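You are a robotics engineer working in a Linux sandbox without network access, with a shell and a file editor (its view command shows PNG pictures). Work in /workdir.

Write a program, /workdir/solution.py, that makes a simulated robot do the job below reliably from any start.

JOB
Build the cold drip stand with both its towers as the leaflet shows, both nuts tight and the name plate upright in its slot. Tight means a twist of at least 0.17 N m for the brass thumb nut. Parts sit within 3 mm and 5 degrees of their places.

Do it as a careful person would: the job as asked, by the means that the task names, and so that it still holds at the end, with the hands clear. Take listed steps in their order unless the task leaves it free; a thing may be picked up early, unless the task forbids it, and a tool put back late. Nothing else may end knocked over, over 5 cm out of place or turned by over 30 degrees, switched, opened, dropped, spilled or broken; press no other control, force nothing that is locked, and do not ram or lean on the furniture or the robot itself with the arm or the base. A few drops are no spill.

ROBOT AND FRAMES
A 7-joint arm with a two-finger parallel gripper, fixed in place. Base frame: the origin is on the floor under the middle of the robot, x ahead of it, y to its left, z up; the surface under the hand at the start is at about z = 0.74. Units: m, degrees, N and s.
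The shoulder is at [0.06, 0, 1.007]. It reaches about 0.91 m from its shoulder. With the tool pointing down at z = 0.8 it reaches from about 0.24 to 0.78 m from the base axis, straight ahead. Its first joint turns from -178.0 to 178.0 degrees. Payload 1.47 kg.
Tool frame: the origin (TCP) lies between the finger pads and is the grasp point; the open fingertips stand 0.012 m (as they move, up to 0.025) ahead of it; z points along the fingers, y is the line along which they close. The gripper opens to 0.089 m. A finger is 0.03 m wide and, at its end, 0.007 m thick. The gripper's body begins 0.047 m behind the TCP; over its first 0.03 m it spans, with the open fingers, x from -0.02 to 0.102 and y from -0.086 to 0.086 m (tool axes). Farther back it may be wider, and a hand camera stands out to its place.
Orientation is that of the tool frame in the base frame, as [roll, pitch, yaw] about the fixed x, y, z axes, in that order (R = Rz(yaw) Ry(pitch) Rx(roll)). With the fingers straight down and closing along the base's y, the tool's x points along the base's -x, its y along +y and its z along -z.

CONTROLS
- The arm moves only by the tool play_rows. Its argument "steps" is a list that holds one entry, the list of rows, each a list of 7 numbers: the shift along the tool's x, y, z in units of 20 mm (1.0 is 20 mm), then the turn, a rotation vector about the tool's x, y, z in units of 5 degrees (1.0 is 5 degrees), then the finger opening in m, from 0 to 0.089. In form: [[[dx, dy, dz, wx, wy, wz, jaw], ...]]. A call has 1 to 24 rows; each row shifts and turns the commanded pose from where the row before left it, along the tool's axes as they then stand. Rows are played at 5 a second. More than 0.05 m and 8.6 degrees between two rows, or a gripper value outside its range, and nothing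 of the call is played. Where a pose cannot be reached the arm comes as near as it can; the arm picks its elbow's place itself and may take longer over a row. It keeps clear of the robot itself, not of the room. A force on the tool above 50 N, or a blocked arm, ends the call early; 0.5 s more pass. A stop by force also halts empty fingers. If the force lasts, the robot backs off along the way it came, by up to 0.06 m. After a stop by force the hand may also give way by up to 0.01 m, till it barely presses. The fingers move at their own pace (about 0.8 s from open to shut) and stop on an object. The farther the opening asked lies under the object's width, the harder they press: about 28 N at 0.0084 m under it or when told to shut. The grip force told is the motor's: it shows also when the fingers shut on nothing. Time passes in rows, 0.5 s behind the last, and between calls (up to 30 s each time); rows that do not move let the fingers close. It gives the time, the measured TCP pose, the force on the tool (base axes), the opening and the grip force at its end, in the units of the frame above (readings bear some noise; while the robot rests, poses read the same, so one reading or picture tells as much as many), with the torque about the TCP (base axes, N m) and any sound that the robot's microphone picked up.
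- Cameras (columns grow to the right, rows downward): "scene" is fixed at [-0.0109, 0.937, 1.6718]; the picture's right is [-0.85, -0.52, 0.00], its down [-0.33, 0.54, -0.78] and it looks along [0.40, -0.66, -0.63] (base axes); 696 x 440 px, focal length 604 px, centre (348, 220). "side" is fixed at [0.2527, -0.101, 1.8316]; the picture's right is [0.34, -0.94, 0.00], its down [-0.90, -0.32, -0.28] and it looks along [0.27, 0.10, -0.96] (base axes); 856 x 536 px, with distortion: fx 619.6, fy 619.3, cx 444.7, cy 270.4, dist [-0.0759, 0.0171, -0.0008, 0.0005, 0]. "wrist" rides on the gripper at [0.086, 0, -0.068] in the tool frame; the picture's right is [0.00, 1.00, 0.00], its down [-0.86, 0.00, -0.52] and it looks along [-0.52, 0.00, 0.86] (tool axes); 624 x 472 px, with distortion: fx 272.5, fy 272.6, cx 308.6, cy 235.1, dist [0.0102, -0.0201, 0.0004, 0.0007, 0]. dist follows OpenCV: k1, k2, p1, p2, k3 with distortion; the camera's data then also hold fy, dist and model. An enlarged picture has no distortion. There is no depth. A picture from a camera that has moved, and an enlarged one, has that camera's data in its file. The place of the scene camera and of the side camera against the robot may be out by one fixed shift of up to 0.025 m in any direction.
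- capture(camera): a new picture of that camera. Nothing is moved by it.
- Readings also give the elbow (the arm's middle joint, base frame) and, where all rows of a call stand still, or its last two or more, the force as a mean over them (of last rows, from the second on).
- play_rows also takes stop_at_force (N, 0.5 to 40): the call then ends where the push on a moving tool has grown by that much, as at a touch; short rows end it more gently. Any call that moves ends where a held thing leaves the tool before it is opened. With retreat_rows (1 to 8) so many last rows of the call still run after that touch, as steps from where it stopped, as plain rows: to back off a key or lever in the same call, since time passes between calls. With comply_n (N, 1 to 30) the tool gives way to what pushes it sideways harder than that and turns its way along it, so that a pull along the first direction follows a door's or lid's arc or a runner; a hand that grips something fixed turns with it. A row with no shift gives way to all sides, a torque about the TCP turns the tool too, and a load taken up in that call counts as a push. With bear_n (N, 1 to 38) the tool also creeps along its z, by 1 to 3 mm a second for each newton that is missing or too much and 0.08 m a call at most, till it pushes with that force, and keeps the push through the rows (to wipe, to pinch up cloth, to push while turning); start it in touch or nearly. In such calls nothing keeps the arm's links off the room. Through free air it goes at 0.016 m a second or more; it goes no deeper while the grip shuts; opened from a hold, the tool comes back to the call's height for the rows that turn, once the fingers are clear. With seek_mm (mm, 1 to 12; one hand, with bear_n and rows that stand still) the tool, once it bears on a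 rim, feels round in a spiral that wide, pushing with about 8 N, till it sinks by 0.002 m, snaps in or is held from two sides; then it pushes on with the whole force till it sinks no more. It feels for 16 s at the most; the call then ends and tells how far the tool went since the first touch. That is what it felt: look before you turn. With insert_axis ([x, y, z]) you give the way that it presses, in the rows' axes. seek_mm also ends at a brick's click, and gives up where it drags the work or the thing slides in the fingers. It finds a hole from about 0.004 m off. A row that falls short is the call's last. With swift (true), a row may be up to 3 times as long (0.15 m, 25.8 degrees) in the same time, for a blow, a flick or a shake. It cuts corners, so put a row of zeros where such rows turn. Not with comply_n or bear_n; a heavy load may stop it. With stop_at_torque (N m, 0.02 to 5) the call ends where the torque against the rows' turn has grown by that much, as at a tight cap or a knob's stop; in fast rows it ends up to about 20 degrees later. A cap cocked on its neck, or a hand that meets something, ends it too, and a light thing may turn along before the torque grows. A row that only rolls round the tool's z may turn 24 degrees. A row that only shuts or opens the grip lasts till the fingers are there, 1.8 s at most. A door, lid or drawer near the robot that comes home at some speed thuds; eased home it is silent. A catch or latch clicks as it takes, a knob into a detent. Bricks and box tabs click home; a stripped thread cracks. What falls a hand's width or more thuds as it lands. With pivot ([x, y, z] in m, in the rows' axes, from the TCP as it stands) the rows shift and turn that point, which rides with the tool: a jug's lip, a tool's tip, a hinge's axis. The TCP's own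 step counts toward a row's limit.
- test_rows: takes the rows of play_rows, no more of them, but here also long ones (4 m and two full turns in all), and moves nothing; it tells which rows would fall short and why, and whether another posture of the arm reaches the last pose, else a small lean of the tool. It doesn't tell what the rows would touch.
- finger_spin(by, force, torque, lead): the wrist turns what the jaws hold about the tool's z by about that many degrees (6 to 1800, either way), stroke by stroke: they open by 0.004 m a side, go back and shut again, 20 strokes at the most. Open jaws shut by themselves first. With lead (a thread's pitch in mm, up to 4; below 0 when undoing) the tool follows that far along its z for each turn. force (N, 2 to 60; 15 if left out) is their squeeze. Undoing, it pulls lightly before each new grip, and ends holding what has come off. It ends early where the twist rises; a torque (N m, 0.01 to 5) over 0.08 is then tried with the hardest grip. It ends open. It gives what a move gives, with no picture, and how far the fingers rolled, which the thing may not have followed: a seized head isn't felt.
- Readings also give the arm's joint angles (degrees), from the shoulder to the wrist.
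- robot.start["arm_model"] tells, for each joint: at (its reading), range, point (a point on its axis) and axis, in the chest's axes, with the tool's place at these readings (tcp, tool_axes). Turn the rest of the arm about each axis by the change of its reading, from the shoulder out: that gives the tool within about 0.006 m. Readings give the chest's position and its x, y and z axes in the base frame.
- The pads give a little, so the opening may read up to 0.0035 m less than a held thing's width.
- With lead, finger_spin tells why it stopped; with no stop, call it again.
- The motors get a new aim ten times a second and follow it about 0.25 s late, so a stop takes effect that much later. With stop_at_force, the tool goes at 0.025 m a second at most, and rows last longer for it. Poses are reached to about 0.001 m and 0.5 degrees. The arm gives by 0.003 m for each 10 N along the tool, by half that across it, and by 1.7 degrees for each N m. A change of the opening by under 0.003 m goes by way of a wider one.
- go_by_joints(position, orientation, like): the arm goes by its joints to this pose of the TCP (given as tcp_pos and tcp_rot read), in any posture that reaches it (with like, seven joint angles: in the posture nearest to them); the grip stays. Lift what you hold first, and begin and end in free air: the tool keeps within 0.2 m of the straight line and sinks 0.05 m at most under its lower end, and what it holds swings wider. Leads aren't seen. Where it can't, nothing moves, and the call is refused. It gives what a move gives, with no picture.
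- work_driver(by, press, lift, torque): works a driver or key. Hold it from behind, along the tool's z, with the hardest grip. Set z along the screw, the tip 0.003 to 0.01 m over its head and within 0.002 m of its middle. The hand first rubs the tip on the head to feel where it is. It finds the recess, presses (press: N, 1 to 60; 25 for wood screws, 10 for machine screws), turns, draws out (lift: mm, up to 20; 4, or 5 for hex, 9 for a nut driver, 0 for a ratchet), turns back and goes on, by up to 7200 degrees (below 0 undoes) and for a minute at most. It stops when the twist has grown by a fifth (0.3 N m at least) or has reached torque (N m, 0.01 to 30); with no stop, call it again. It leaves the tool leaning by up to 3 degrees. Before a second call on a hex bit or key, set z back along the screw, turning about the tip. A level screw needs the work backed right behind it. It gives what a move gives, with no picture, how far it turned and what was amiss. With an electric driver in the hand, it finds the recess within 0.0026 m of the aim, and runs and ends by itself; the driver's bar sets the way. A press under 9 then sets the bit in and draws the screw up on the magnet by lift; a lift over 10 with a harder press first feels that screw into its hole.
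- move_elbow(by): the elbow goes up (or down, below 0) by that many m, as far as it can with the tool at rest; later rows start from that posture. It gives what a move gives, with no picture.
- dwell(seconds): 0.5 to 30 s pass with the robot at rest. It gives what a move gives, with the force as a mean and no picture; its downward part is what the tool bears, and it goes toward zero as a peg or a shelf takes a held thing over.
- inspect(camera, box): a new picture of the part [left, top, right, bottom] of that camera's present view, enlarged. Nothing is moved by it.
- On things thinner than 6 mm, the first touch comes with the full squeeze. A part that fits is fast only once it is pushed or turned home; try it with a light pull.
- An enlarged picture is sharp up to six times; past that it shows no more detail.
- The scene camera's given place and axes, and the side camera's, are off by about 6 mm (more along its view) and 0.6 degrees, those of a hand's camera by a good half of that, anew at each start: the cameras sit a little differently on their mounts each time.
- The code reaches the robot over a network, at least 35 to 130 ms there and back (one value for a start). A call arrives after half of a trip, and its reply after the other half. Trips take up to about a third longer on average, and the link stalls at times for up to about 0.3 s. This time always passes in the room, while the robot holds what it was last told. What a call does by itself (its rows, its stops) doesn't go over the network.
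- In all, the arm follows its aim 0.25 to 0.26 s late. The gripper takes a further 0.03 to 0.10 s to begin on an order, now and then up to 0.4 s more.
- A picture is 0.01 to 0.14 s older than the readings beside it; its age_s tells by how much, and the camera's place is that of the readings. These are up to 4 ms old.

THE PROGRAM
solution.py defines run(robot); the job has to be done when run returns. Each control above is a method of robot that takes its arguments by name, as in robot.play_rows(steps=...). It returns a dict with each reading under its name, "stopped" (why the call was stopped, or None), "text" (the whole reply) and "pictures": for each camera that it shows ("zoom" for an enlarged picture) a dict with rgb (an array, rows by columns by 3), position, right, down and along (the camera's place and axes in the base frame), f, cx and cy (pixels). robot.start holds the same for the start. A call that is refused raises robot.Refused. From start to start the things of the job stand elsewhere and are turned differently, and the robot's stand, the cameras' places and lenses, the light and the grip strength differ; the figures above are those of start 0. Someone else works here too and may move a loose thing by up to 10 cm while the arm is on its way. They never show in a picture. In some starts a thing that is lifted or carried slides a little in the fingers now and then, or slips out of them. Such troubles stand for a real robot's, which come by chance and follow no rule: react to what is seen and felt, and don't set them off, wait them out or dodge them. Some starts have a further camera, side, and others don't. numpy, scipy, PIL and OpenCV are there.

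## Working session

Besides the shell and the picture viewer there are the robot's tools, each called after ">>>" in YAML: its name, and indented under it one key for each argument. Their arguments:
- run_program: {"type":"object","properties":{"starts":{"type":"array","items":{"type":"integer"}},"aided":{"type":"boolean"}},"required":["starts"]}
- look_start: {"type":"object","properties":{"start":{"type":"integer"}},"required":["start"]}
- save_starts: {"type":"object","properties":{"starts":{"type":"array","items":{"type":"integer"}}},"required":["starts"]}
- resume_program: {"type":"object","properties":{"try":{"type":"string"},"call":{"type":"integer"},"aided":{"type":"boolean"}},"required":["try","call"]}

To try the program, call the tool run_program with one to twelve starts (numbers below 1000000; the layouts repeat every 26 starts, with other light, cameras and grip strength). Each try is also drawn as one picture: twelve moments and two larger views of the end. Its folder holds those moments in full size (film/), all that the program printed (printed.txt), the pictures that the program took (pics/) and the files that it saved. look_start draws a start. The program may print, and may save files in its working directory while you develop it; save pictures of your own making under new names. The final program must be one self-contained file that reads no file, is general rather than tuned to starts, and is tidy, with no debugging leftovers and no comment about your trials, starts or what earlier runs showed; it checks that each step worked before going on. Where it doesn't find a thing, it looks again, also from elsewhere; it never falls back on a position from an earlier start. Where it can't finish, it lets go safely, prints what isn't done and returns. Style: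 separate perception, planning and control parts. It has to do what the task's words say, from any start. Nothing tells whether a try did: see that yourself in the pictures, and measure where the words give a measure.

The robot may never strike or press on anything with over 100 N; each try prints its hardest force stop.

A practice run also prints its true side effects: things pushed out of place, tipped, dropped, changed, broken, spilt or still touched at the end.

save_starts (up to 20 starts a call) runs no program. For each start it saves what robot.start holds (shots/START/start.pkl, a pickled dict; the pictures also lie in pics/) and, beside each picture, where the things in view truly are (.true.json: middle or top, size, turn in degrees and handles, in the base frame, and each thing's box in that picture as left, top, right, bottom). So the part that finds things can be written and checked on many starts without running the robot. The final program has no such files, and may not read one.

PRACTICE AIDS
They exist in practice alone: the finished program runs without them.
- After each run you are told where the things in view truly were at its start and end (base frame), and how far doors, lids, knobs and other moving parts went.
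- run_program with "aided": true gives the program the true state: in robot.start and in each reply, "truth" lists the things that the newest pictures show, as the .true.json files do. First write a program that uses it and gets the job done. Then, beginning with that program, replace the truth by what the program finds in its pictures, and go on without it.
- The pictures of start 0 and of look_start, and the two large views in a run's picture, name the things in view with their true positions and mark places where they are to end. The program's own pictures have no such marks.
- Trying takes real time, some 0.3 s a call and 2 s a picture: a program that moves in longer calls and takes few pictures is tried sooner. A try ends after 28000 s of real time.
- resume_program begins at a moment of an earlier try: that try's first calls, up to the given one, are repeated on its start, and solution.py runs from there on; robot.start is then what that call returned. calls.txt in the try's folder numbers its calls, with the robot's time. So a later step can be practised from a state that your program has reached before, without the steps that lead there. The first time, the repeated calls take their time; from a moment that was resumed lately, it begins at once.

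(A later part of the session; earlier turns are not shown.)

>>> run_program:
  starts: [141,142,143,144,146,147,148,149,150,151,152,153]
  aided: false

```text
start 141: the program ran to its end; ended at 1018 s after 506 calls; force stops 0; side effects: none; picture: runs/039_start141/film.png
truly, at the start (base frame, m): amber carafe middle [0.641, 0.384, 0.777], turned 10.0 degrees; wooden column middle [0.368, 0.205, 0.788], turned -32.0 degrees; clear brew glass middle [0.608, 0.549, 0.774], turned 12.0 degrees; steel filter basket middle [0.411, 0.394, 0.762], turned 6.0 degrees; white spreader disc middle [0.423, 0.292, 0.748], turned 6.0 degrees; black drip valve middle [0.304, 0.545, 0.754], turned -152.0 degrees; blue water tank middle [0.611, 0.256, 0.769], turned -159.0 degrees; wooden tank lid middle [0.466, 0.501, 0.752], turned -70.0 degrees; amber carafe middle [0.649, -0.351, 0.777], turned 145.0 degrees; wooden column middle [0.652, 0.089, 0.788], turned -164.0 degrees; clear brew glass middle [0.782, -0.217, 0.774], turned -66.0 degrees; steel filter basket middle [0.551, -0.138, 0.762], turned -133.0 degrees; white spreader disc middle [0.262, -0.096, 0.748], turned 54.0 degrees; black drip valve middle [0.393, -0.104, 0.754], turned 120.0 degrees; blue water tank middle [0.464, -0.251, 0.769], turned 79.0 degrees; wooden tank lid middle [0.329, -0.261, 0.752], turned -41.0 degrees
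truly, at the end (base frame, m): amber carafe middle [0.517, 0.113, 0.801], turned -9.0 degrees; wooden column middle [0.516, 0.178, 0.812], turned -69.0 degrees; clear brew glass middle [0.518, 0.027, 0.886], turned -118.0 degrees; steel filter basket middle [0.519, 0.027, 0.906], turned -24.0 degrees; white spreader disc middle [0.518, 0.114, 0.916], turned -7.0 degrees; black drip valve middle [0.518, 0.027, 0.935], turned 157.0 degrees; blue water tank middle [0.518, 0.112, 0.971], turned -169.0 degrees; wooden tank lid middle [0.518, 0.113, 1.005], turned -120.0 degrees; amber carafe middle [0.517, 0.027, 0.801], turned -177.0 degrees; wooden column middle [0.517, -0.038, 0.812], turned -158.0 degrees; clear brew glass middle [0.518, 0.113, 0.886], turned 44.0 degrees; steel filter basket middle [0.519, 0.113, 0.906], turned -133.0 degrees; white spreader disc middle [0.519, 0.027, 0.916], turned -10.0 degrees; black drip valve middle [0.518, 0.113, 0.935], turned 140.0 degrees; blue water tank middle [0.518, 0.026, 0.971], turned 129.0 degrees; wooden tank lid middle [0.518, 0.027, 1.005], turned 19.0 degrees
Looking again: the carafe isn't where it was.
The stand is built.

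start 142: the program ran to its end; ended at 1439 s after 700 calls; force stops 0; side effects: none; picture: runs/039_start142/film.png
truly, at the start (base frame, m): amber carafe middle [0.177, 0.595, 0.777], turned -121.0 degrees; wooden column middle [-0.062, 0.53, 0.788], turned -121.0 degrees; clear brew glass middle [0.063, 0.442, 0.774], turned -142.0 degrees; steel filter basket middle [0.288, 0.642, 0.762], turned -31.0 degrees; white spreader disc middle [0.439, 0.503, 0.748], turned 79.0 degrees; black drip valve middle [-0.098, 0.622, 0.754], turned 134.0 degrees; blue water tank middle [0.256, 0.761, 0.769], turned -124.0 degrees; wooden tank lid middle [0.094, 0.638, 0.752], turned -133.0 degrees; amber carafe middle [0.542, 0.225, 0.777], turned -142.0 degrees; wooden column middle [0.621, 0.375, 0.788], turned 89.0 degrees; clear brew glass middle [0.694, 0.177, 0.774], turned -44.0 degrees; steel filter basket middle [0.525, 0.106, 0.762], turned 24.0 degrees; white spreader disc middle [0.506, 0.334, 0.748], turned -12.0 degrees; black drip valve middle [0.366, 0.21, 0.754], turned 37.0 degrees; blue water tank middle [0.413, 0.114, 0.769], turned -44.0 degrees; wooden tank lid middle [0.43, 0.26, 0.752], turned 33.0 degrees
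truly, at the end (base frame, m): amber carafe middle [0.321, 0.481, 0.801], turned 38.0 degrees; wooden column middle [0.275, 0.527, 0.812], turned -170.0 degrees; clear brew glass middle [0.321, 0.481, 0.886], turned -122.0 degrees; steel filter basket middle [0.322, 0.482, 0.906], turned -11.0 degrees; white spreader disc middle [0.322, 0.481, 0.916], turned 78.0 degrees; black drip valve middle [0.382, 0.419, 0.935], turned 78.0 degrees; blue water tank middle [0.268, 0.74, 0.773], turned -126.0 degrees; wooden tank lid middle [0.094, 0.638, 0.752], turned -133.0 degrees; amber carafe middle [0.382, 0.42, 0.801], turned 78.0 degrees; wooden column middle [0.428, 0.373, 0.812], turned 113.0 degrees; clear brew glass middle [0.381, 0.42, 0.886], turned 5.0 degrees; steel filter basket middle [0.382, 0.42, 0.906], turned 74.0 degrees; white spreader disc middle [0.382, 0.419, 0.916], turned 56.0 degrees; black drip valve middle [0.322, 0.481, 0.935], turned 107.0 degrees; blue water tank middle [0.321, 0.482, 0.971], turned -4.0 degrees; wooden tank lid middle [0.43, 0.26, 0.752], turned 33.0 degrees
Looking again: the thumb nut isn't where it was.
Looking again: the drip valve slipped out of the fingers.
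Looking again: the water tank slipped out of the fingers.
Looking again: the water tank isn't where it was.
Looking again: the water tank isn't where it was.
Looking again: the water tank isn't where it was.
Looking again: the water tank isn't where it was.
Stopped: the water tank isn't where it was.
Not done: water tank, tank lid, tank lid

start 143: the program ran to its end; ended at 1110 s after 549 calls; force stops 0; side effects: none; picture: runs/039_start143/film.png
truly, at the start (base frame, m): amber carafe middle [0.421, 0.624, 0.777], turned 27.0 degrees; wooden column middle [0.2, 0.385, 0.788], turned 93.0 degrees; clear brew glass middle [0.206, 0.619, 0.774], turned -123.0 degrees; steel filter basket middle [0.267, 0.446, 0.762], turned -78.0 degrees; white spreader disc middle [0.081, 0.696, 0.748], turned -178.0 degrees; black drip valve middle [0.145, 0.454, 0.754], turned 133.0 degrees; blue water tank middle [0.344, 0.797, 0.769], turned -14.0 degrees; wooden tank lid middle [0.494, 0.694, 0.752], turned -61.0 degrees; amber carafe middle [0.821, 0.141, 0.777], turned -90.0 degrees; wooden column middle [0.597, 0.368, 0.788], turned 133.0 degrees; clear brew glass middle [0.71, 0.091, 0.774], turned -87.0 degrees; steel filter basket middle [0.603, 0.133, 0.762], turned 53.0 degrees; white spreader disc middle [0.468, -0.015, 0.748], turned -130.0 degrees; black drip valve middle [0.643, 0.231, 0.754], turned 33.0 degrees; blue water tank middle [0.507, 0.072, 0.769], turned 79.0 degrees; wooden tank lid middle [0.609, -0.073, 0.752], turned 121.0 degrees
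truly, at the end (base frame, m): amber carafe middle [0.427, 0.375, 0.801], turned -73.0 degrees; wooden column middle [0.381, 0.421, 0.812], turned 67.0 degrees; clear brew glass middle [0.427, 0.375, 0.886], turned -73.0 degrees; steel filter basket middle [0.428, 0.375, 0.906], turned -107.0 degrees; white spreader disc middle [0.489, 0.314, 0.916], turned 146.0 degrees; black drip valve middle [0.488, 0.314, 0.935], turned 102.0 degrees; blue water tank middle [0.488, 0.314, 0.971], turned -130.0 degrees; wooden tank lid middle [0.427, 0.375, 1.005], turned -86.0 degrees; amber carafe middle [0.488, 0.315, 0.801], turned 30.0 degrees; wooden column middle [0.533, 0.268, 0.812], turned 158.0 degrees; clear brew glass middle [0.488, 0.314, 0.886], turned -51.0 degrees; steel filter basket middle [0.488, 0.314, 0.906], turned 93.0 degrees; white spreader disc middle [0.427, 0.375, 0.916], turned -100.0 degrees; black drip valve middle [0.427, 0.375, 0.935], turned 61.0 degrees; blue water tank middle [0.427, 0.375, 0.971], turned 105.0 degrees; wooden tank lid middle [0.488, 0.314, 1.005], turned 171.0 degrees
Looking again: the filter basket slipped out of the fingers.
Looking again: the drip valve slipped out of the fingers.
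The stand is built.

start 144: the program ran to its end; ended at 914 s after 442 calls; force stops 0; side effects: none; picture: runs/039_start144/film.png
truly, at the start (base frame, m): amber carafe middle [0.342, 0.286, 0.777], turned 34.0 degrees; wooden column middle [0.34, 0.37, 0.788], turned 175.0 degrees; clear brew glass middle [0.41, 0.536, 0.774], turned -147.0 degrees; steel filter basket middle [0.547, 0.581, 0.762], turned 81.0 degrees; white spreader disc middle [0.611, 0.416, 0.748], turned 32.0 degrees; black drip valve middle [0.284, 0.443, 0.754], turned -105.0 degrees; blue water tank middle [0.511, 0.429, 0.769], turned 175.0 degrees; wooden tank lid middle [0.544, 0.31, 0.752], turned 102.0 degrees; amber carafe middle [0.643, -0.167, 0.777], turned -17.0 degrees; wooden column middle [0.333, -0.227, 0.788], turned 71.0 degrees; clear brew glass middle [0.481, -0.284, 0.774], turned 125.0 degrees; steel filter basket middle [0.3, 0.033, 0.762], turned -39.0 degrees; white spreader disc middle [0.575, 0.04, 0.748], turned -83.0 degrees; black drip valve middle [0.243, -0.189, 0.754], turned -78.0 degrees; blue water tank middle [0.357, -0.066, 0.769], turned -42.0 degrees; wooden tank lid middle [0.527, -0.099, 0.752], turned 149.0 degrees
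truly, at the end (base frame, m): amber carafe middle [0.467, 0.163, 0.801], turned 4.0 degrees; wooden column middle [0.467, 0.228, 0.812], turned 134.0 degrees; clear brew glass middle [0.467, 0.163, 0.886], turned -135.0 degrees; steel filter basket middle [0.468, 0.077, 0.906], turned 122.0 degrees; white spreader disc middle [0.468, 0.076, 0.916], turned -11.0 degrees; black drip valve middle [0.468, 0.164, 0.935], turned -155.0 degrees; blue water tank middle [0.467, 0.078, 0.971], turned 155.0 degrees; wooden tank lid middle [0.467, 0.163, 1.005], turned 82.0 degrees; amber carafe middle [0.467, 0.078, 0.801], turned -158.0 degrees; wooden column middle [0.467, 0.012, 0.812], turned 140.0 degrees; clear brew glass middle [0.467, 0.077, 0.886], turned 174.0 degrees; steel filter basket middle [0.468, 0.163, 0.906], turned -40.0 degrees; white spreader disc middle [0.468, 0.162, 0.916], turned -80.0 degrees; black drip valve middle [0.467, 0.077, 0.935], turned -9.0 degrees; blue water tank middle [0.467, 0.164, 0.971], turned -33.0 degrees; wooden tank lid middle [0.467, 0.078, 1.005], turned 179.0 degrees
The stand is built.

start 146: the program ran to its end; ended at 1151 s after 550 calls; force stops 0; side effects: none; picture: runs/039_start146/film.png
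truly, at the start (base frame, m): amber carafe middle [0.558, 0.405, 0.777], turned -56.0 degrees; wooden column middle [0.286, 0.573, 0.788], turned 15.0 degrees; clear brew glass middle [0.093, 0.54, 0.774], turned 161.0 degrees; steel filter basket middle [0.149, 0.678, 0.762], turned 170.0 degrees; white spreader disc middle [0.103, 0.406, 0.748], turned -94.0 degrees; black drip valve middle [0.31, 0.476, 0.754], turned 115.0 degrees; blue water tank middle [0.445, 0.503, 0.769], turned -106.0 degrees; wooden tank lid middle [0.178, 0.359, 0.752], turned 129.0 degrees; amber carafe middle [0.72, -0.007, 0.777], turned -73.0 degrees; wooden column middle [0.631, 0.273, 0.788], turned -86.0 degrees; clear brew glass middle [0.701, 0.161, 0.774], turned 32.0 degrees; steel filter basket middle [0.479, 0.057, 0.762], turned 7.0 degrees; white spreader disc middle [0.46, 0.156, 0.748], turned -96.0 degrees; black drip valve middle [0.626, -0.036, 0.754], turned 48.0 degrees; blue water tank middle [0.789, 0.135, 0.769], turned -47.0 degrees; wooden tank lid middle [0.607, 0.118, 0.752], turned -96.0 degrees
truly, at the end (base frame, m): amber carafe middle [0.427, 0.374, 0.801], turned -55.0 degrees; wooden column middle [0.381, 0.421, 0.812], turned -23.0 degrees; clear brew glass middle [0.488, 0.314, 0.886], turned -155.0 degrees; steel filter basket middle [0.489, 0.314, 0.906], turned 123.0 degrees; white spreader disc middle [0.489, 0.314, 0.916], turned -134.0 degrees; black drip valve middle [0.427, 0.375, 0.935], turned 115.0 degrees; blue water tank middle [0.427, 0.375, 0.971], turned -120.0 degrees; wooden tank lid middle [0.427, 0.375, 1.005], turned 89.0 degrees; amber carafe middle [0.487, 0.314, 0.801], turned 156.0 degrees; wooden column middle [0.534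, 0.268, 0.812], turned -57.0 degrees; clear brew glass middle [0.427, 0.374, 0.886], turned 146.0 degrees; steel filter basket middle [0.428, 0.375, 0.906], turned 37.0 degrees; white spreader disc middle [0.427, 0.374, 0.916], turned -74.0 degrees; black drip valve middle [0.488, 0.314, 0.935], turned 98.0 degrees; blue water tank middle [0.489, 0.315, 0.971], turned -103.0 degrees; wooden tank lid middle [0.489, 0.315, 1.005], turned -66.0 degrees
Looking again: the brew glass slipped out of the fingers.
Looking again: the spreader disc doesn't lie flat.
The stand is built.

start 147: the program ran to its end; ended at 923 s after 446 calls; force stops 0; side effects: none; picture: runs/039_start147/film.png
truly, at the start (base frame, m): amber carafe middle [0.791, -0.388, 0.777], turned 39.0 degrees; wooden column middle [0.58, -0.154, 0.788], turned -62.0 degrees; clear brew glass middle [0.386, -0.141, 0.774], turned 167.0 degrees; steel filter basket middle [0.481, -0.178, 0.762], turned -67.0 degrees; white spreader disc middle [0.599, -0.304, 0.748], turned 26.0 degrees; black drip valve middle [0.666, -0.035, 0.754], turned 99.0 degrees; blue water tank middle [0.896, -0.24, 0.769], turned -58.0 degrees; wooden tank lid middle [0.536, -0.092, 0.752], turned 35.0 degrees; amber carafe middle [0.346, -0.644, 0.777], turned -40.0 degrees; wooden column middle [0.391, -0.318, 0.788], turned 78.0 degrees; clear brew glass middle [0.324, -0.775, 0.774], turned 175.0 degrees; steel filter basket middle [0.222, -0.479, 0.762], turned 176.0 degrees; white spreader disc middle [0.085, -0.641, 0.748], turned 77.0 degrees; black drip valve middle [0.477, -0.55, 0.754], turned 34.0 degrees; blue water tank middle [0.067, -0.527, 0.769], turned 84.0 degrees; wooden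 tank lid middle [0.28, -0.574, 0.752], turned 7.0 degrees
truly, at the end (base frame, m): amber carafe middle [0.421, -0.452, 0.801], turned 109.0 degrees; wooden column middle [0.374, -0.499, 0.812], turned -81.0 degrees; clear brew glass middle [0.481, -0.391, 0.886], turned -143.0 degrees; steel filter basket middle [0.482, -0.392, 0.906], turned -96.0 degrees; white spreader disc middle [0.482, -0.393, 0.916], turned -63.0 degrees; black drip valve middle [0.42, -0.453, 0.935], turned 59.0 degrees; blue water tank middle [0.42, -0.453, 0.971], turned -173.0 degrees; wooden tank lid middle [0.42, -0.452, 1.005], turned 10.0 degrees; amber carafe middle [0.48, -0.391, 0.801], turned 160.0 degrees; wooden column middle [0.526, -0.345, 0.812], turned 68.0 degrees; clear brew glass middle [0.42, -0.453, 0.886], turned 115.0 degrees; steel filter basket middle [0.421, -0.453, 0.906], turned -154.0 degrees; white spreader disc middle [0.421, -0.453, 0.916], turned 121.0 degrees; black drip valve middle [0.482, -0.392, 0.935], turned -29.0 degrees; blue water tank middle [0.481, -0.392, 0.971], turned 124.0 degrees; wooden tank lid middle [0.481, -0.392, 1.005], turned 27.0 degrees
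The stand is built.

start 148: the program ran to its end; ended at 1056 s after 518 calls; force stops 0; side effects: none; picture: runs/039_start148/film.png
truly, at the start (base frame, m): amber carafe middle [0.651, 0.132, 0.777], turned -55.0 degrees; wooden column middle [0.394, -0.219, 0.788], turned 3.0 degrees; clear brew glass middle [0.314, 0.029, 0.774], turned 124.0 degrees; steel filter basket middle [0.367, -0.103, 0.762], turned -11.0 degrees; white spreader disc middle [0.475, -0.1, 0.748], turned 149.0 degrees; black drip valve middle [0.444, 0.023, 0.754], turned -172.0 degrees; blue water tank middle [0.631, -0.117, 0.769], turned -33.0 degrees; wooden tank lid middle [0.558, 0.016, 0.752], turned 174.0 degrees; amber carafe middle [0.631, -0.359, 0.777], turned -126.0 degrees; wooden column middle [0.315, -0.678, 0.788], turned 85.0 degrees; clear brew glass middle [0.586, -0.683, 0.774], turned 30.0 degrees; steel filter basket middle [0.531, -0.561, 0.762], turned -153.0 degrees; white spreader disc middle [0.443, -0.541, 0.748], turned -71.0 degrees; black drip valve middle [0.362, -0.568, 0.754], turned 85.0 degrees; blue water tank middle [0.622, -0.521, 0.769], turned -14.0 degrees; wooden tank lid middle [0.493, -0.679, 0.752], turned 47.0 degrees
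truly, at the end (base frame, m): amber carafe middle [0.517, -0.287, 0.801], turned 114.0 degrees; wooden column middle [0.517, -0.222, 0.812], turned 2.0 degrees; clear brew glass middle [0.517, -0.373, 0.886], turned 82.0 degrees; steel filter basket middle [0.518, -0.374, 0.906], turned -21.0 degrees; white spreader disc middle [0.518, -0.288, 0.916], turned 88.0 degrees; black drip valve middle [0.518, -0.287, 0.935], turned 148.0 degrees; blue water tank middle [0.518, -0.288, 0.971], turned -64.0 degrees; wooden tank lid middle [0.518, -0.288, 1.005], turned 133.0 degrees; amber carafe middle [0.517, -0.372, 0.801], turned 36.0 degrees; wooden column middle [0.517, -0.437, 0.812], turned 67.0 degrees; clear brew glass middle [0.517, -0.287, 0.886], turned -17.0 degrees; steel filter basket middle [0.518, -0.287, 0.906], turned -139.0 degrees; white spreader disc middle [0.517, -0.373, 0.916], turned -40.0 degrees; black drip valve middle [0.517, -0.374, 0.935], turned 115.0 degrees; blue water tank middle [0.517, -0.373, 0.971], turned 17.0 degrees; wooden tank lid middle [0.517, -0.372, 1.005], turned 15.0 degrees
Looking again: the carafe isn't where it was.
The stand is built.

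start 149: the program ran to its end; ended at 881 s after 428 calls; force stops 0; side effects: none; picture: runs/039_start149/film.png
truly, at the start (base frame, m): amber carafe middle [0.259, 0.777, 0.777], turned -149.0 degrees; wooden column middle [0.19, 0.623, 0.788], turned 162.0 degrees; clear brew glass middle [0.337, 0.539, 0.774], turned 11.0 degrees; steel filter basket middle [0.075, 0.482, 0.762], turned 76.0 degrees; white spreader disc middle [0.239, 0.464, 0.748], turned -166.0 degrees; black drip valve middle [0.397, 0.618, 0.754], turned -35.0 degrees; blue water tank middle [0.115, 0.645, 0.769], turned -39.0 degrees; wooden tank lid middle [0.473, 0.559, 0.752], turned -163.0 degrees; amber carafe middle [0.647, 0.264, 0.777], turned 89.0 degrees; wooden column middle [0.709, 0.102, 0.788], turned 108.0 degrees; clear brew glass middle [0.701, 0.016, 0.774], turned -45.0 degrees; steel filter basket middle [0.802, 0.229, 0.762], turned 56.0 degrees; white spreader disc middle [0.601, 0.029, 0.748], turned 59.0 degrees; black drip valve middle [0.534, 0.085, 0.754], turned 174.0 degrees; blue water tank middle [0.594, 0.161, 0.769], turned 66.0 degrees; wooden tank lid middle [0.848, 0.06, 0.752], turned -110.0 degrees
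truly, at the end (base frame, m): amber carafe middle [0.523, 0.35, 0.801], turned -90.0 degrees; wooden column middle [0.416, 0.456, 0.812], turned 114.0 degrees; clear brew glass middle [0.462, 0.41, 0.886], turned 61.0 degrees; steel filter basket middle [0.462, 0.411, 0.906], turned 27.0 degrees; white spreader disc middle [0.462, 0.412, 0.916], turned 168.0 degrees; black drip valve middle [0.463, 0.41, 0.935], turned -56.0 degrees; blue water tank middle [0.524, 0.349, 0.971], turned -79.0 degrees; wooden tank lid middle [0.462, 0.41, 1.005], turned 174.0 degrees; amber carafe middle [0.463, 0.41, 0.801], turned -70.0 degrees; wooden column middle [0.569, 0.304, 0.812], turned 149.0 degrees; clear brew glass middle [0.524, 0.349, 0.886], turned -4.0 degrees; steel filter basket middle [0.524, 0.35, 0.906], turned -8.0 degrees; white spreader disc middle [0.523, 0.349, 0.916], turned 102.0 degrees; black drip valve middle [0.523, 0.35, 0.935], turned -146.0 degrees; blue water tank middle [0.463, 0.41, 0.971], turned 84.0 degrees; wooden tank lid middle [0.523, 0.349, 1.005], turned -159.0 degrees
The stand is built.

start 150: the program ran to its end; ended at 1069 s after 504 calls; force stops 0; side effects: none; picture: runs/039_start150/film.png
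truly, at the start (base frame, m): amber carafe middle [0.177, 0.581, 0.777], turned 135.0 degrees; wooden column middle [0.116, 0.449, 0.788], turned -6.0 degrees; clear brew glass middle [0.38, 0.704, 0.774], turned 147.0 degrees; steel filter basket middle [0.167, 0.313, 0.762], turned 88.0 degrees; white spreader disc middle [0.041, 0.602, 0.748], turned -143.0 degrees; black drip valve middle [0.272, 0.476, 0.754], turned 8.0 degrees; blue water tank middle [0.227, 0.72, 0.769], turned -83.0 degrees; wooden tank lid middle [0.329, 0.557, 0.752], turned 30.0 degrees; amber carafe middle [0.662, 0.268, 0.777], turned -126.0 degrees; wooden column middle [0.566, 0.397, 0.788], turned -50.0 degrees; clear brew glass middle [0.766, 0.05, 0.774], turned 144.0 degrees; steel filter basket middle [0.488, 0.109, 0.762], turned -73.0 degrees; white spreader disc middle [0.6, -0.005, 0.748], turned -93.0 degrees; black drip valve middle [0.433, 0.04, 0.754], turned -37.0 degrees; blue water tank middle [0.648, 0.142, 0.769], turned 147.0 degrees; wooden tank lid middle [0.834, 0.289, 0.752], turned -147.0 degrees
truly, at the end (base frame, m): amber carafe middle [0.488, 0.314, 0.801], turned -75.0 degrees; wooden column middle [0.533, 0.268, 0.812], turned -34.0 degrees; clear brew glass middle [0.428, 0.375, 0.886], turned 107.0 degrees; steel filter basket middle [0.427, 0.375, 0.906], turned 57.0 degrees; white spreader disc middle [0.49, 0.32, 0.907], turned 126.0 degrees; black drip valve middle [0.272, 0.476, 0.754], turned 8.0 degrees; blue water tank middle [0.227, 0.72, 0.769], turned -83.0 degrees; wooden tank lid middle [0.329, 0.557, 0.752], turned 30.0 degrees; amber carafe middle [0.427, 0.374, 0.801], turned 79.0 degrees; wooden column middle [0.381, 0.42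, 0.812], turned -50.0 degrees; clear brew glass middle [0.488, 0.315, 0.886], turned 93.0 degrees; steel filter basket middle [0.489, 0.315, 0.906], turned -36.0 degrees; white spreader disc middle [0.426, 0.374, 0.916], turned -55.0 degrees; black drip valve middle [0.433, 0.04, 0.754], turned -37.0 degrees; blue water tank middle [0.648, 0.142, 0.769], turned 147.0 degrees; wooden tank lid middle [0.834, 0.289, 0.752], turned -147.0 degrees
Looking again: the spreader disc slipped out of the fingers.
Looking again: the spreader disc doesn't lie flat.
Looking again: the spreader disc doesn't lie flat.
Looking again: the spreader disc doesn't lie flat.
Looking again: the spreader disc doesn't lie flat.
Stopped: the spreader disc doesn't lie flat.
Not done: spreader disc, drip valve, drip valve, water tank, water tank, tank lid, tank lid

start 151: the program ran to its end; ended at 986 s after 464 calls; force stops 0; side effects: none; picture: runs/039_start151/film.png
truly, at the start (base frame, m): amber carafe middle [0.449, 0.532, 0.777], turned 151.0 degrees; wooden column middle [0.275, 0.55, 0.788], turned -105.0 degrees; clear brew glass middle [0.307, 0.632, 0.774], turned 106.0 degrees; steel filter basket middle [0.064, 0.678, 0.762], turned -145.0 degrees; white spreader disc middle [0.171, 0.802, 0.748], turned 101.0 degrees; black drip valve middle [-0.026, 0.645, 0.754], turned -145.0 degrees; blue water tank middle [0.162, 0.661, 0.769], turned -128.0 degrees; wooden tank lid middle [0.094, 0.535, 0.752], turned -166.0 degrees; amber carafe middle [0.392, 0.161, 0.777], turned 68.0 degrees; wooden column middle [0.532, 0.424, 0.788], turned 27.0 degrees; clear brew glass middle [0.584, 0.04, 0.774], turned -62.0 degrees; steel filter basket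 middle [0.521, -0.011, 0.762], turned -138.0 degrees; white spreader disc middle [0.744, 0.148, 0.748], turned -134.0 degrees; black drip valve middle [0.563, 0.279, 0.754], turned -13.0 degrees; blue water tank middle [0.535, 0.145, 0.769], turned -66.0 degrees; wooden tank lid middle [0.664, 0.183, 0.752], turned -27.0 degrees
truly, at the end (base frame, m): amber carafe middle [0.357, 0.445, 0.801], turned -29.0 degrees; wooden column middle [0.31, 0.491, 0.812], turned -113.0 degrees; clear brew glass middle [0.356, 0.445, 0.886], turned 9.0 degrees; steel filter basket middle [0.357, 0.446, 0.906], turned 175.0 degrees; white spreader disc middle [0.418, 0.386, 0.916], turned 11.0 degrees; black drip valve middle [0.417, 0.386, 0.935], turned 175.0 degrees; blue water tank middle [0.357, 0.445, 0.971], turned -157.0 degrees; wooden tank lid middle [0.356, 0.446, 1.005], turned 154.0 degrees; amber carafe middle [0.417, 0.385, 0.801], turned -81.0 degrees; wooden column middle [0.463, 0.339, 0.812], turned 47.0 degrees; clear brew glass middle [0.418, 0.385, 0.886], turned -2.0 degrees; steel filter basket middle [0.418, 0.386, 0.906], turned -78.0 degrees; white spreader disc middle [0.357, 0.446, 0.916], turned -102.0 degrees; black drip valve middle [0.357, 0.446, 0.935], turned 8.0 degrees; blue water tank middle [0.417, 0.385, 0.971], turned -26.0 degrees; wooden tank lid middle [0.418, 0.386, 1.005], turned 13.0 degrees
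The stand is built.

start 152: the program ran to its end; ended at 966 s after 492 calls; force stops 0; side effects: none; picture: runs/039_start152/film.png
truly, at the start (base frame, m): amber carafe middle [0.434, 0.547, 0.777], turned -34.0 degrees; wooden column middle [0.589, 0.392, 0.788], turned 116.0 degrees; clear brew glass middle [0.285, 0.394, 0.774], turned 71.0 degrees; steel filter basket middle [0.548, 0.483, 0.762], turned -84.0 degrees; white spreader disc middle [0.469, 0.402, 0.748], turned -3.0 degrees; black drip valve middle [0.613, 0.668, 0.754], turned 46.0 degrees; blue water tank middle [0.336, 0.489, 0.769], turned -60.0 degrees; wooden tank lid middle [0.356, 0.663, 0.752], turned 53.0 degrees; amber carafe middle [0.626, 0.101, 0.777], turned 126.0 degrees; wooden column middle [0.388, -0.141, 0.788], turned 97.0 degrees; clear brew glass middle [0.765, -0.088, 0.774], turned 34.0 degrees; steel filter basket middle [0.314, -0.087, 0.762], turned -79.0 degrees; white spreader disc middle [0.644, -0.273, 0.748], turned -155.0 degrees; black drip valve middle [0.579, -0.035, 0.754], turned -18.0 degrees; blue water tank middle [0.498, -0.301, 0.769], turned 85.0 degrees; wooden tank lid middle [0.46, -0.044, 0.752], turned 114.0 degrees
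truly, at the end (base frame, m): amber carafe middle [0.516, 0.127, 0.801], turned 120.0 degrees; wooden column middle [0.516, 0.278, 0.812], turned 96.0 degrees; clear brew glass middle [0.517, 0.213, 0.886], turned 90.0 degrees; steel filter basket middle [0.518, 0.213, 0.906], turned -114.0 degrees; white spreader disc middle [0.517, 0.214, 0.916], turned -60.0 degrees; black drip valve middle [0.517, 0.127, 0.935], turned -7.0 degrees; blue water tank middle [0.517, 0.213, 0.971], turned -108.0 degrees; wooden tank lid middle [0.517, 0.127, 1.005], turned 74.0 degrees; amber carafe middle [0.517, 0.212, 0.801], turned -42.0 degrees; wooden column middle [0.516, 0.062, 0.812], turned 159.0 degrees; clear brew glass middle [0.517, 0.126, 0.886], turned 54.0 degrees; steel filter basket middle [0.517, 0.127, 0.906], turned -38.0 degrees; black drip valve middle [0.517, 0.213, 0.935], turned -9.0 degrees; blue water tank middle [0.517, 0.127, 0.971], turned 145.0 degrees; wooden tank lid middle [0.517, 0.214, 1.005], turned 95.0 degrees; wooden bridge middle [0.517, 0.17, 0.866], turned -90.0 degrees
Looking again: the drip valve slipped out of the fingers.
The stand is built.

start 153: the program ran to its end; ended at 841 s after 413 calls; force stops 0; side effects: none; picture: runs/039_start153/film.png
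truly, at the start (base frame, m): amber carafe middle [0.092, 0.736, 0.777], turned 142.0 degrees; wooden column middle [0.504, 0.493, 0.788], turned 114.0 degrees; clear brew glass middle [0.036, 0.444, 0.774], turned -95.0 degrees; steel filter basket middle [-0.002, 0.555, 0.762], turned 13.0 degrees; white spreader disc middle [0.223, 0.483, 0.748], turned -129.0 degrees; black drip valve middle [0.281, 0.194, 0.754], turned 154.0 degrees; blue water tank middle [0.1, 0.61, 0.769], turned -20.0 degrees; wooden tank lid middle [0.349, 0.624, 0.752], turned -144.0 degrees; amber carafe middle [0.689, 0.051, 0.777], turned -144.0 degrees; wooden column middle [0.481, 0.124, 0.788], turned 94.0 degrees; clear brew glass middle [0.769, 0.229, 0.774], turned -89.0 degrees; steel filter basket middle [0.546, 0.17, 0.762], turned -70.0 degrees; white spreader disc middle [0.641, 0.317, 0.748], turned -94.0 degrees; black drip valve middle [0.663, 0.2, 0.754], turned 156.0 degrees; blue water tank middle [0.452, 0.043, 0.769], turned 165.0 degrees; wooden tank lid middle [0.551, -0.021, 0.752], turned 63.0 degrees
truly, at the end (base frame, m): amber carafe middle [0.452, 0.349, 0.801], turned -168.0 degrees; wooden column middle [0.346, 0.456, 0.812], turned 113.0 degrees; clear brew glass middle [0.392, 0.41, 0.886], turned -75.0 degrees; steel filter basket middle [0.454, 0.349, 0.906], turned -37.0 degrees; white spreader disc middle [0.393, 0.41, 0.916], turned -123.0 degrees; black drip valve middle [0.392, 0.409, 0.935], turned 154.0 degrees; blue water tank middle [0.392, 0.409, 0.971], turned -60.0 degrees; wooden tank lid middle [0.392, 0.409, 1.005], turned -164.0 degrees; amber carafe middle [0.392, 0.409, 0.801], turned -105.0 degrees; wooden column middle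 [0.498, 0.302, 0.812], turned 134.0 degrees; clear brew glass middle [0.453, 0.349, 0.886], turned -148.0 degrees; steel filter basket middle [0.393, 0.41, 0.906], turned -50.0 degrees; white spreader disc middle [0.454, 0.349, 0.916], turned -77.0 degrees; black drip valve middle [0.453, 0.349, 0.935], turned -174.0 degrees; blue water tank middle [0.454, 0.349, 0.971], turned -145.0 degrees; wooden tank lid middle [0.453, 0.349, 1.005], turned 114.0 degrees
The stand is built.
```

```bash
cd /workdir; ls runs/039_start142 runs/039_start150; ls runs/039_start142/pics | wc -l; ls runs/039_start142/pics | tail -40; cat runs/039_start142/printed.txt; tail -5 runs/039_start142/calls.txt
```

```text
runs/039_start142:
calls.txt
film
film.png
pics
printed.txt
solution.py

runs/039_start150:
calls.txt
film
film.png
pics
printed.txt
solution.py
376
700_zoom.json
700_zoom.png
702_zoom.json
702_zoom.png
707_zoom.json
707_zoom.png
709_zoom.json
709_zoom.png
711_zoom.json
711_zoom.png
713_zoom.json
713_zoom.png
718_zoom.json
718_zoom.png
720_zoom.json
720_zoom.png
722_zoom.json
722_zoom.png
724_zoom.json
724_zoom.png
727_zoom.json
727_zoom.png
729_zoom.json
729_zoom.png
731_zoom.json
731_zoom.png
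735_zoom.json
735_zoom.png
737_zoom.json
737_zoom.png
739_zoom.json
739_zoom.png
743_zoom.json
743_zoom.png
745_zoom.json
745_zoom.png
747_zoom.json
747_zoom.png
750_zoom.json
750_zoom.png
Looking again: the thumb nut isn't where it was.
Looking again: the drip valve slipped out of the fingers.
Looking again: the water tank slipped out of the fingers.
Looking again: the water tank isn't where it was.
Looking again: the water tank isn't where it was.
Looking again: the water tank isn't where it was.
Looking again: the water tank isn't where it was.
Stopped: the water tank isn't where it was.
Not done: water tank, tank lid, tank lid
696 1429.2 s play_rows
697 1429.2 s inspect
698 1430.3 s play_rows
699 1433.2 s play_rows
700 1438.6 s play_rows
```

```bash
cd /workdir; cat src/e_job.py
```

```text
# ======================================================================================
# The job
# ======================================================================================

SURVEY_OFFSETS = (0.0, 0.10, -0.10)
STACKED = (GLASS, BASKET, VALVE, TANK, LID)
HOVER = 0.022           # from a held part's foot down to what it goes into, while it is looked at
SEATED = 0.0025         # how far over its seat a part may come to rest
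TIGHT = 0.17
MISHAPS_PER_STEP = 6


class Job:
    def __init__(self, robot):
        self.arm = Arm(robot)
        self.scene = Scene(*find_table(robot.start["pictures"]["scene"]))
        self.off_centre = {}    # for each tower, how far its topmost part sits from its axis

    # ---- Moving

    def go_to(self, goal, floor=None):
        arm = self.arm
        if arm.has_strayed():
            way = polar(arm.pose)
            aloft = Polar(np.clip(way.distance, 0.4, 0.5), way.bearing, way.twist).at(TABLE_Z + 0.40)
            with suppress(Shortfall):
                self.follow_route(aloft, floor)
            if arm.pose[2, 3] > aloft[2, 3] - 0.06:
                arm.straighten()
        self.follow_route(goal, floor)

    def follow_route(self, goal, floor):
        scene, arm = self.scene, self.arm
        if scene.stand is None:
            legs = route(None, arm.aim.pose, goal, arm.hand, TABLE_Z + 0.32)
        else:
            legs = route(Room(scene), arm.aim.pose, goal, arm.hand, floor or travel_floor(scene, arm.hand))
        if legs is None:
            raise Mishap("there is no clear way for the arm")
        arm.travel(legs)

    # ---- Looking round

    def views_from(self, poses, box):
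        self.arm.release(WIDEST)
        views = []
        for pose in poses:
            self.go_to(pose, TABLE_Z + 0.17)
            views.append(self.arm.look(box))
        return views

    def close_views(self, site):
        return self.views_from(close_poses(self.scene, site), SURVEY_BOX)

    def place_stand(self, survey):
        """Finds table, leaflet and stand in the survey, and tells whether that worked.

        The stand is then measured from close by, and while it is bare the camera is calibrated on it.
        """
        scene, mount = self.scene, self.arm.mount
        if scene.leaflet is None:
            scene.table, scene.table_size = TableMap(survey, scene.table, np.add(scene.table_size, 0.1)).table()
            scene.leaflet = TableMap(survey, scene.table, scene.table_size).leaflet()
        stand = None if scene.leaflet is None else find_stand(map_of(survey, scene), scene)
        if stand is not None:
            scene.stand = fit_stand(survey, replace(scene, stand=stand), mount)
            scene.stand = fit_stand(survey + self.close_views(scene.stand[:3, 3]), scene, mount)
            print('stand', scene.stand[:2, 3] * 1000, yaw_of(scene.stand), 'mount', self.arm.mount.error * 1000)  # DEV
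        return stand is not None

    def examine(self, site):
        """Looks at a site from three sides, and notes a missing part that is there in any attitude."""
        scene = self.scene
        views, found = self.close_views(site), []
        area = TableMap([view.without(scene.known(), scene.leaflet) for view in views],
                        frame((*site[:2], TABLE_Z)), (0.16, 0.16))
        for kind in set(scene.missing()):
            middles = [middle for middle in area.patches(scene, kind, 1) if np.hypot(*(middle - site)[:2]) > 0.012]
            found += [identify(views, scene, kind, middle) for middle in [site] + middles]
        score, part = best_of(found)
        if score > 0.43:
            scene.loose.append(part)

    def examine_seat(self):
        """Notes the part whose turn it is if it has come to rest on the stand."""
        kind, seat = self.scene.left_to_do()[0]
        pose = self.scene.seat_pose(kind, seat)
        part = find_landed(self.close_views(pose[:3, 3]), kind, pose)
        if part is not None:
            self.scene.loose.append(part)

    def find_missing(self, survey, earlier):
        """Adds the upright parts in the survey, and examines newcomers, poor matches and odd patches."""
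        scene = self.scene
        found = find_parts(map_of(survey, scene), scene)
        scene.loose += found
        for part, score in found.items():
            stayed = any(other.kind is part.kind and apart(other.pose, part.pose) < 0.004 for other in earlier)
            print('    found', part.kind.name, (part.pose[:2, 3] * 1000).round(), '%.2f' % score, stayed)  # DEV
            if score < 0.5 or (earlier and not stayed):
                scene.loose.remove(part)
                self.examine(part.middle)
        if earlier and scene.left_to_do()[0][0] in scene.missing() and not scene.landed(*scene.left_to_do()[0]):
            self.examine_seat()
        for kind in set(scene.missing()):
            views = [view.without(scene.known()) for view in survey]
            for site in map_of(views, scene).patches(scene, kind, scene.missing().count(kind) + 1):
                if kind in scene.missing() and all(part.gap_to(site) > 0 for part in scene.loose):
                    self.examine(site)
            site = site_on_boards(survey, scene, kind) if earlier and kind in scene.missing() else None
            if site is not None:
                self.examine(site)

    def take_stock(self):
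        """Finds leaflet, stand and loose parts, with further rounds of views while anything is missing."""
        scene, survey, placed = self.scene, [], False
        earlier = list(scene.loose)
        for offset in SURVEY_OFFSETS:
            survey += self.views_from(survey_poses(scene, offset), SURVEY_BOX)
            if not placed:
                placed = self.place_stand(survey)
                scene.loose = [] if placed else scene.loose
            if placed:
                self.find_missing(survey, earlier)
                print('stock', len(scene.loose), 'missing', [kind.name for kind in scene.missing()])  # DEV
                if not scene.missing():
                    return
        if not placed:
            raise Mishap("the stand's base wasn't found")

    # ---- Picking and setting down

    def approach(self, part, grasp):
        self.arm.jaw = self.arm.hand.opening = grasp.opening
        self.go_to(grasp.lookout(part))

    def take(self, part, grasp):
        """Goes down from the lookout and grips a part."""
        arm, name, tool = self.arm, part.kind.name, grasp.tool(part)
        arm.play(line(arm.aim.pose, raised(grasp.lookout(part), 0.006 - LOOK_AHEAD), 0.01))
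        if arm.feel_toward(tool, 6) and arm.pose[2, 3] > tool[2, 3] + 0.002:
            raise Mishap(f"the fingers met something beside the {name}")
        if not arm.grip(grasp.width):
            raise Mishap(f"the fingers didn't get hold of the {name}")
        self.scene.loose.remove(part)
        arm.hand = grasp.taken(part, arm.pose)

    def pick(self, part, grasp):
        """Looks at a part from close by, grips it and lifts it."""
        self.approach(part, grasp)
        pose = locate(self.arm.look(CLOSE_BOX), part)
        if pose is None:
            raise Mishap(f"the {part.kind.name} isn't where it was")
        part.pose = pose
        self.take(part, grasp)
        self.arm.rise((grasp.lookout(part) - grasp.tool(part))[2, 3])
        self.arm.check_hold()

    def set_down(self, release):
        """Lowers the held part onto the table by touch and lets it go."""
        arm = self.arm
        self.go_to(raised(release, 0.025))
        arm.feel_toward(raised(release, -0.004), 4)
        arm.check_hold()
        part = arm.held().settled()
        arm.release(arm.hand.opening + FINGER_PLAY)
        self.scene.loose.append(part)
        arm.rise_over(part)

    def drag(self, drag):
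        """Draws a part along the table under the shut fingers, and looks where it has got to."""
        arm, part = self.arm, drag.part
        print('  drag', part.kind.name, (part.middle * 1000).round(), 'tilt %.0f' % tilt_of(part.pose), np.array(polar(drag.touch)), 'by', drag.shift * 1000)  # DEV
        arm.jaw = arm.hand.opening = 0.0
        self.go_to(raised(drag.touch, LOOK_AHEAD))
        if arm.feel_toward(raised(drag.touch, -0.007), 3):
            arm.wipe(drag.shift, 4)
        arm.rise_over(part)
        self.scene.loose.remove(part)
        self.examine(part.middle + drag.shift / 2)

    def make(self, move):
        if isinstance(move, Drag):
            return self.drag(move)
        print('  move', move.part.kind.name, (move.part.pose[:3, 3] * 1000).round(), 'tilt %.0f' % tilt_of(move.part.pose), np.array(polar(move.grasp.tool(move.part))), '->', np.array(polar(move.release)))  # DEV
        self.pick(move.part, move.grasp)
        self.set_down(move.release)

    def clear_the_way(self):
        """Moves the parts that lie on the stand or that it would shut in."""
        for part in list(self.scene.loose):
            move = plan_move(self.scene, part) if must_make_way(self.scene, part) else None
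            if move is not None:
                self.make(move)

    def fetch(self, kind, seat):
        """Picks a part of the kind from above, after standing it up or moving it or a neighbour if need be."""
        scene = self.scene
        for _ in range(8):
            parts = sorted((part for part in scene.loose if part.kind is kind), key=lambda part: apart(part.pose, seat))
            if not parts:
                raise Mishap(f"no {kind.name} was found")
            for part in parts:
                grasp = best_grasp(scene, part, building_grasps(part), polar(self.arm.pose).twist)
                if grasp is not None:
                    return self.pick(part, grasp)
            move = next(filter(None, (plan_access(scene, part) for part in parts)), None)
            if move is None:
                break
            self.make(move)
        raise Mishap(f"the {kind.name} can't be reached")

    def empty_hand(self):
        """Sets a held part down on a free spot, or takes the empty fingers off what they touch."""
        arm = self.arm
        if arm.hand.kind is not None:
            part = arm.held()
            release = free_spot(self.scene, part, arm.hand, 0.0)
            if release is None:
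                raise Mishap(f"there is no free spot for the {part.kind.name}")
            self.set_down(release)
        else:
            arm.release(arm.opening + RELEASE_PLAY)
            arm.rise(0.05, 0.005)

    # ---- Building

    def rest_pose(self, kind, seat):
        """Where a part is lowered to: in line with the part under it, but drawn a little toward the axis."""
        offset = self.off_centre.get(seat, np.zeros(3))
        pull = 0.0 if kind is DISC else min(1.0, 0.0004 / (np.linalg.norm(offset) + 1e-9))
        return shifted(raised(self.scene.seat_pose(kind, seat), kind.let_go), offset * (1 - pull))

    def insert(self, seat):
        """Brings the held part to its seat: a nut onto its thread, and a disc over its ledge."""
        arm, scene, kind = self.arm, self.scene, self.arm.hand.kind
        rest, entry = self.rest_pose(kind, seat), kind.entry - kind.seat - kind.let_go
        for _ in range(4):
            self.go_to(raised(placement(scene, rest, arm.hand, polar(arm.pose).twist), entry + HOVER))
            view = arm.look(CLOSE_BOX)
            if len(scene.built) < 2 and not shows_base(view.without([arm.held()]), scene):
                raise Mishap("the stand's base isn't where it was")
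            arm.hand.hold = hold_in(view, kind, arm.hand.hold)
            arm.line_up(raised(placement(scene, rest, arm.hand, polar(arm.pose).twist), entry + 0.003))
            if self.sink(seat):
                return
        raise Mishap(f"the {kind.name} doesn't go into its place")

    def sink(self, seat):
        """Feels the held part into its seat and tells whether it went in; if not, it is drawn out again."""
        kind = self.arm.hand.kind
        rest, entry = self.rest_pose(kind, seat), kind.entry - kind.seat - kind.let_go
        short = self.lower(rest)
        if SEATED < short < entry + SEATED and kind is not DISC:
            self.arm.seek()
            short = self.lower(rest)
        if -0.0035 - kind.let_go < short < SEATED:
            return True
        self.arm.rise(entry + HOVER - short, 0.003)
        return False

    def lower(self, rest):
        """Lowers the held part as long as it gives way, and tells how far it stays over the rest pose."""
        arm, kind = self.arm, self.arm.hand.kind
        beyond, force = {DISC: (0.0, 3), COLUMN: (0.005, 10)}.get(kind, (0.005, 5))
        short = arm.held().pose[2, 3] - rest[2, 3]
        while True:
            arm.feel_toward(raised(arm.pose, -short - beyond), force)
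            arm.check_hold()
            before, short = short, arm.held().pose[2, 3] - rest[2, 3]
            print('    short %.1f' % (short * 1000), ((arm.held().pose - rest)[:2, 3] * 1000).round(1))  # DEV
            if short < SEATED or before - short < 0.007:
                return short

    def centre(self, seat):
        """Slides the seated part, within its play, onto the axis of its tower."""
        arm = self.arm
        for _ in range(2):
            offset = (self.scene.seat_pose(arm.hand.kind, seat) - arm.held().pose)[:3, 3] * (1, 1, 0)
            if np.linalg.norm(offset) > 0.0007:
                arm.feel_toward(shifted(arm.pose, offset), 3)
        print('    centred', ((arm.held().pose - self.scene.seat_pose(arm.hand.kind, seat))[:3, 3] * 1000).round(1))  # DEV

    def tighten(self, seat):
        """Spins the held nut down, then grips it anew and twists it until the wrist feels that it is tight."""
        arm, nut = self.arm, Part(NUT, self.scene.seat_pose(NUT, seat))
        if DEV_SKIP: return arm.release(NUT.width + RELEASE_PLAY)  # DEV
        tool = top_grasp(NUT, polar(nut.pose).bearing + 30 - yaw_of(nut.pose)).tool(nut)
        taken = 0.0
        for _ in range(4):
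            if taken < TIGHT / 2:
                arm.spin_nut()
            arm.play(line(arm.aim.pose, raised(tool, 0.003), 0.01))
            arm.feel_toward(tool, 6)
            taken = arm.twist_nut() if arm.grip(NUT.width) else 0.0
            arm.release(NUT.width + RELEASE_PLAY)
            if taken > TIGHT + 0.01:
                return
        raise Mishap("the thumb nut doesn't get tight")

    def press_disc(self, seat):
        """Presses the disc flat onto its ledge with the shut fingers, and checks its height."""
        arm, disc = self.arm, Part(DISC, self.scene.seat_pose(DISC, seat))
        arm.rise(0.015)
        arm.set_jaw(0)
        tool = arm.hand.above(arm.aim.pose, disc.top)
        for force in (4, 8):
            arm.feel_toward(raised(tool, -0.004), force)
            print('    disc %.1f' % ((arm.pose - tool)[2, 3] * 1000))  # DEV
            if abs(arm.pose[2, 3] - tool[2, 3]) < SEATED:
                return
        raise Mishap("the spreader disc doesn't lie flat")

    def check_seat(self, kind, seat):
        """Looks at a part that was just put in its place, and notes how it sits."""
        arm, part = self.arm, Part(kind, self.scene.seat_pose(kind, seat))
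        arm.rise_over(part)
        found = pose_near(arm.look(CLOSE_BOX), kind, part.pose)
        if DEV_SKIP and kind is NUT: return  # DEV
        if found is None or tilt_of(found) > 5 or (kind is not DISC and apart(found, part.pose) > 0.003):
            raise Mishap(f"the {kind.name} doesn't sit in its place")
        if kind in STACKED:
            self.off_centre[seat] = (found - part.pose)[:3, 3] * (1, 1, 0)

    def reseat(self, part, seat):
        """Takes hold of a part that rests on the stand and works it into its seat; a disc is left to be pressed."""
        grasp = grasp_in_place(self.scene, part, polar(self.arm.pose).twist)
        if part.kind is DISC:
            self.scene.loose.remove(part)
            return self.approach(Part(DISC, self.scene.seat_pose(DISC, seat)), grasp)
        self.approach(part, grasp)
        self.take(part, grasp)
        if not self.sink(seat):
            self.insert(seat)

    def install(self, kind, seat):
        landed = self.scene.landed(kind, seat)
        if landed is None:
            self.fetch(kind, self.scene.seat_pose(kind, seat))
            self.insert(seat)
        else:
            self.reseat(landed, seat)
        if kind in STACKED:
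            self.centre(seat)
        if kind is NUT:
            self.tighten(seat)
        else:
            self.arm.release(kind.width + RELEASE_PLAY)
        if kind is DISC:
            self.press_disc(seat)
        self.check_seat(kind, seat)
        self.scene.built.append((kind, seat))

    def build(self):
        """Works through the leaflet, and after each mishap takes stock anew."""
        scene, mishaps = self.scene, Counter()
        while scene.left_to_do():
            try:
                if mishaps:
                    self.empty_hand()
                self.take_stock()
                self.clear_the_way()
                while scene.left_to_do():
                    self.install(*scene.left_to_do()[0])
            except Mishap as mishap:
                step = scene.left_to_do()[0]
                mishaps[step] += 1
                if mishaps[step] == MISHAPS_PER_STEP:
                    raise
                print(f"Looking again: {mishap}.")
                dev_mishap(self, step, mishap)  # DEV

    def withdraw(self):
        self.empty_hand()
        self.go_to(Polar(0.33, polar(self.scene.table).bearing).at(TABLE_Z + 0.38))


def run(robot):
    job = Job(robot)
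    for stage in (job.build, job.withdraw):
        try:
            stage()
        except Exception as reason:
            if not isinstance(reason, Mishap): import traceback; traceback.print_exc(file=sys.stdout)  # DEV
            print(f"Stopped: {reason}.")
    left = job.scene.left_to_do()
    print("Not done: " + ", ".join(kind.name for kind, _ in left) if left else "The stand is built.")
    print('=' * 2100)  # DEV
```

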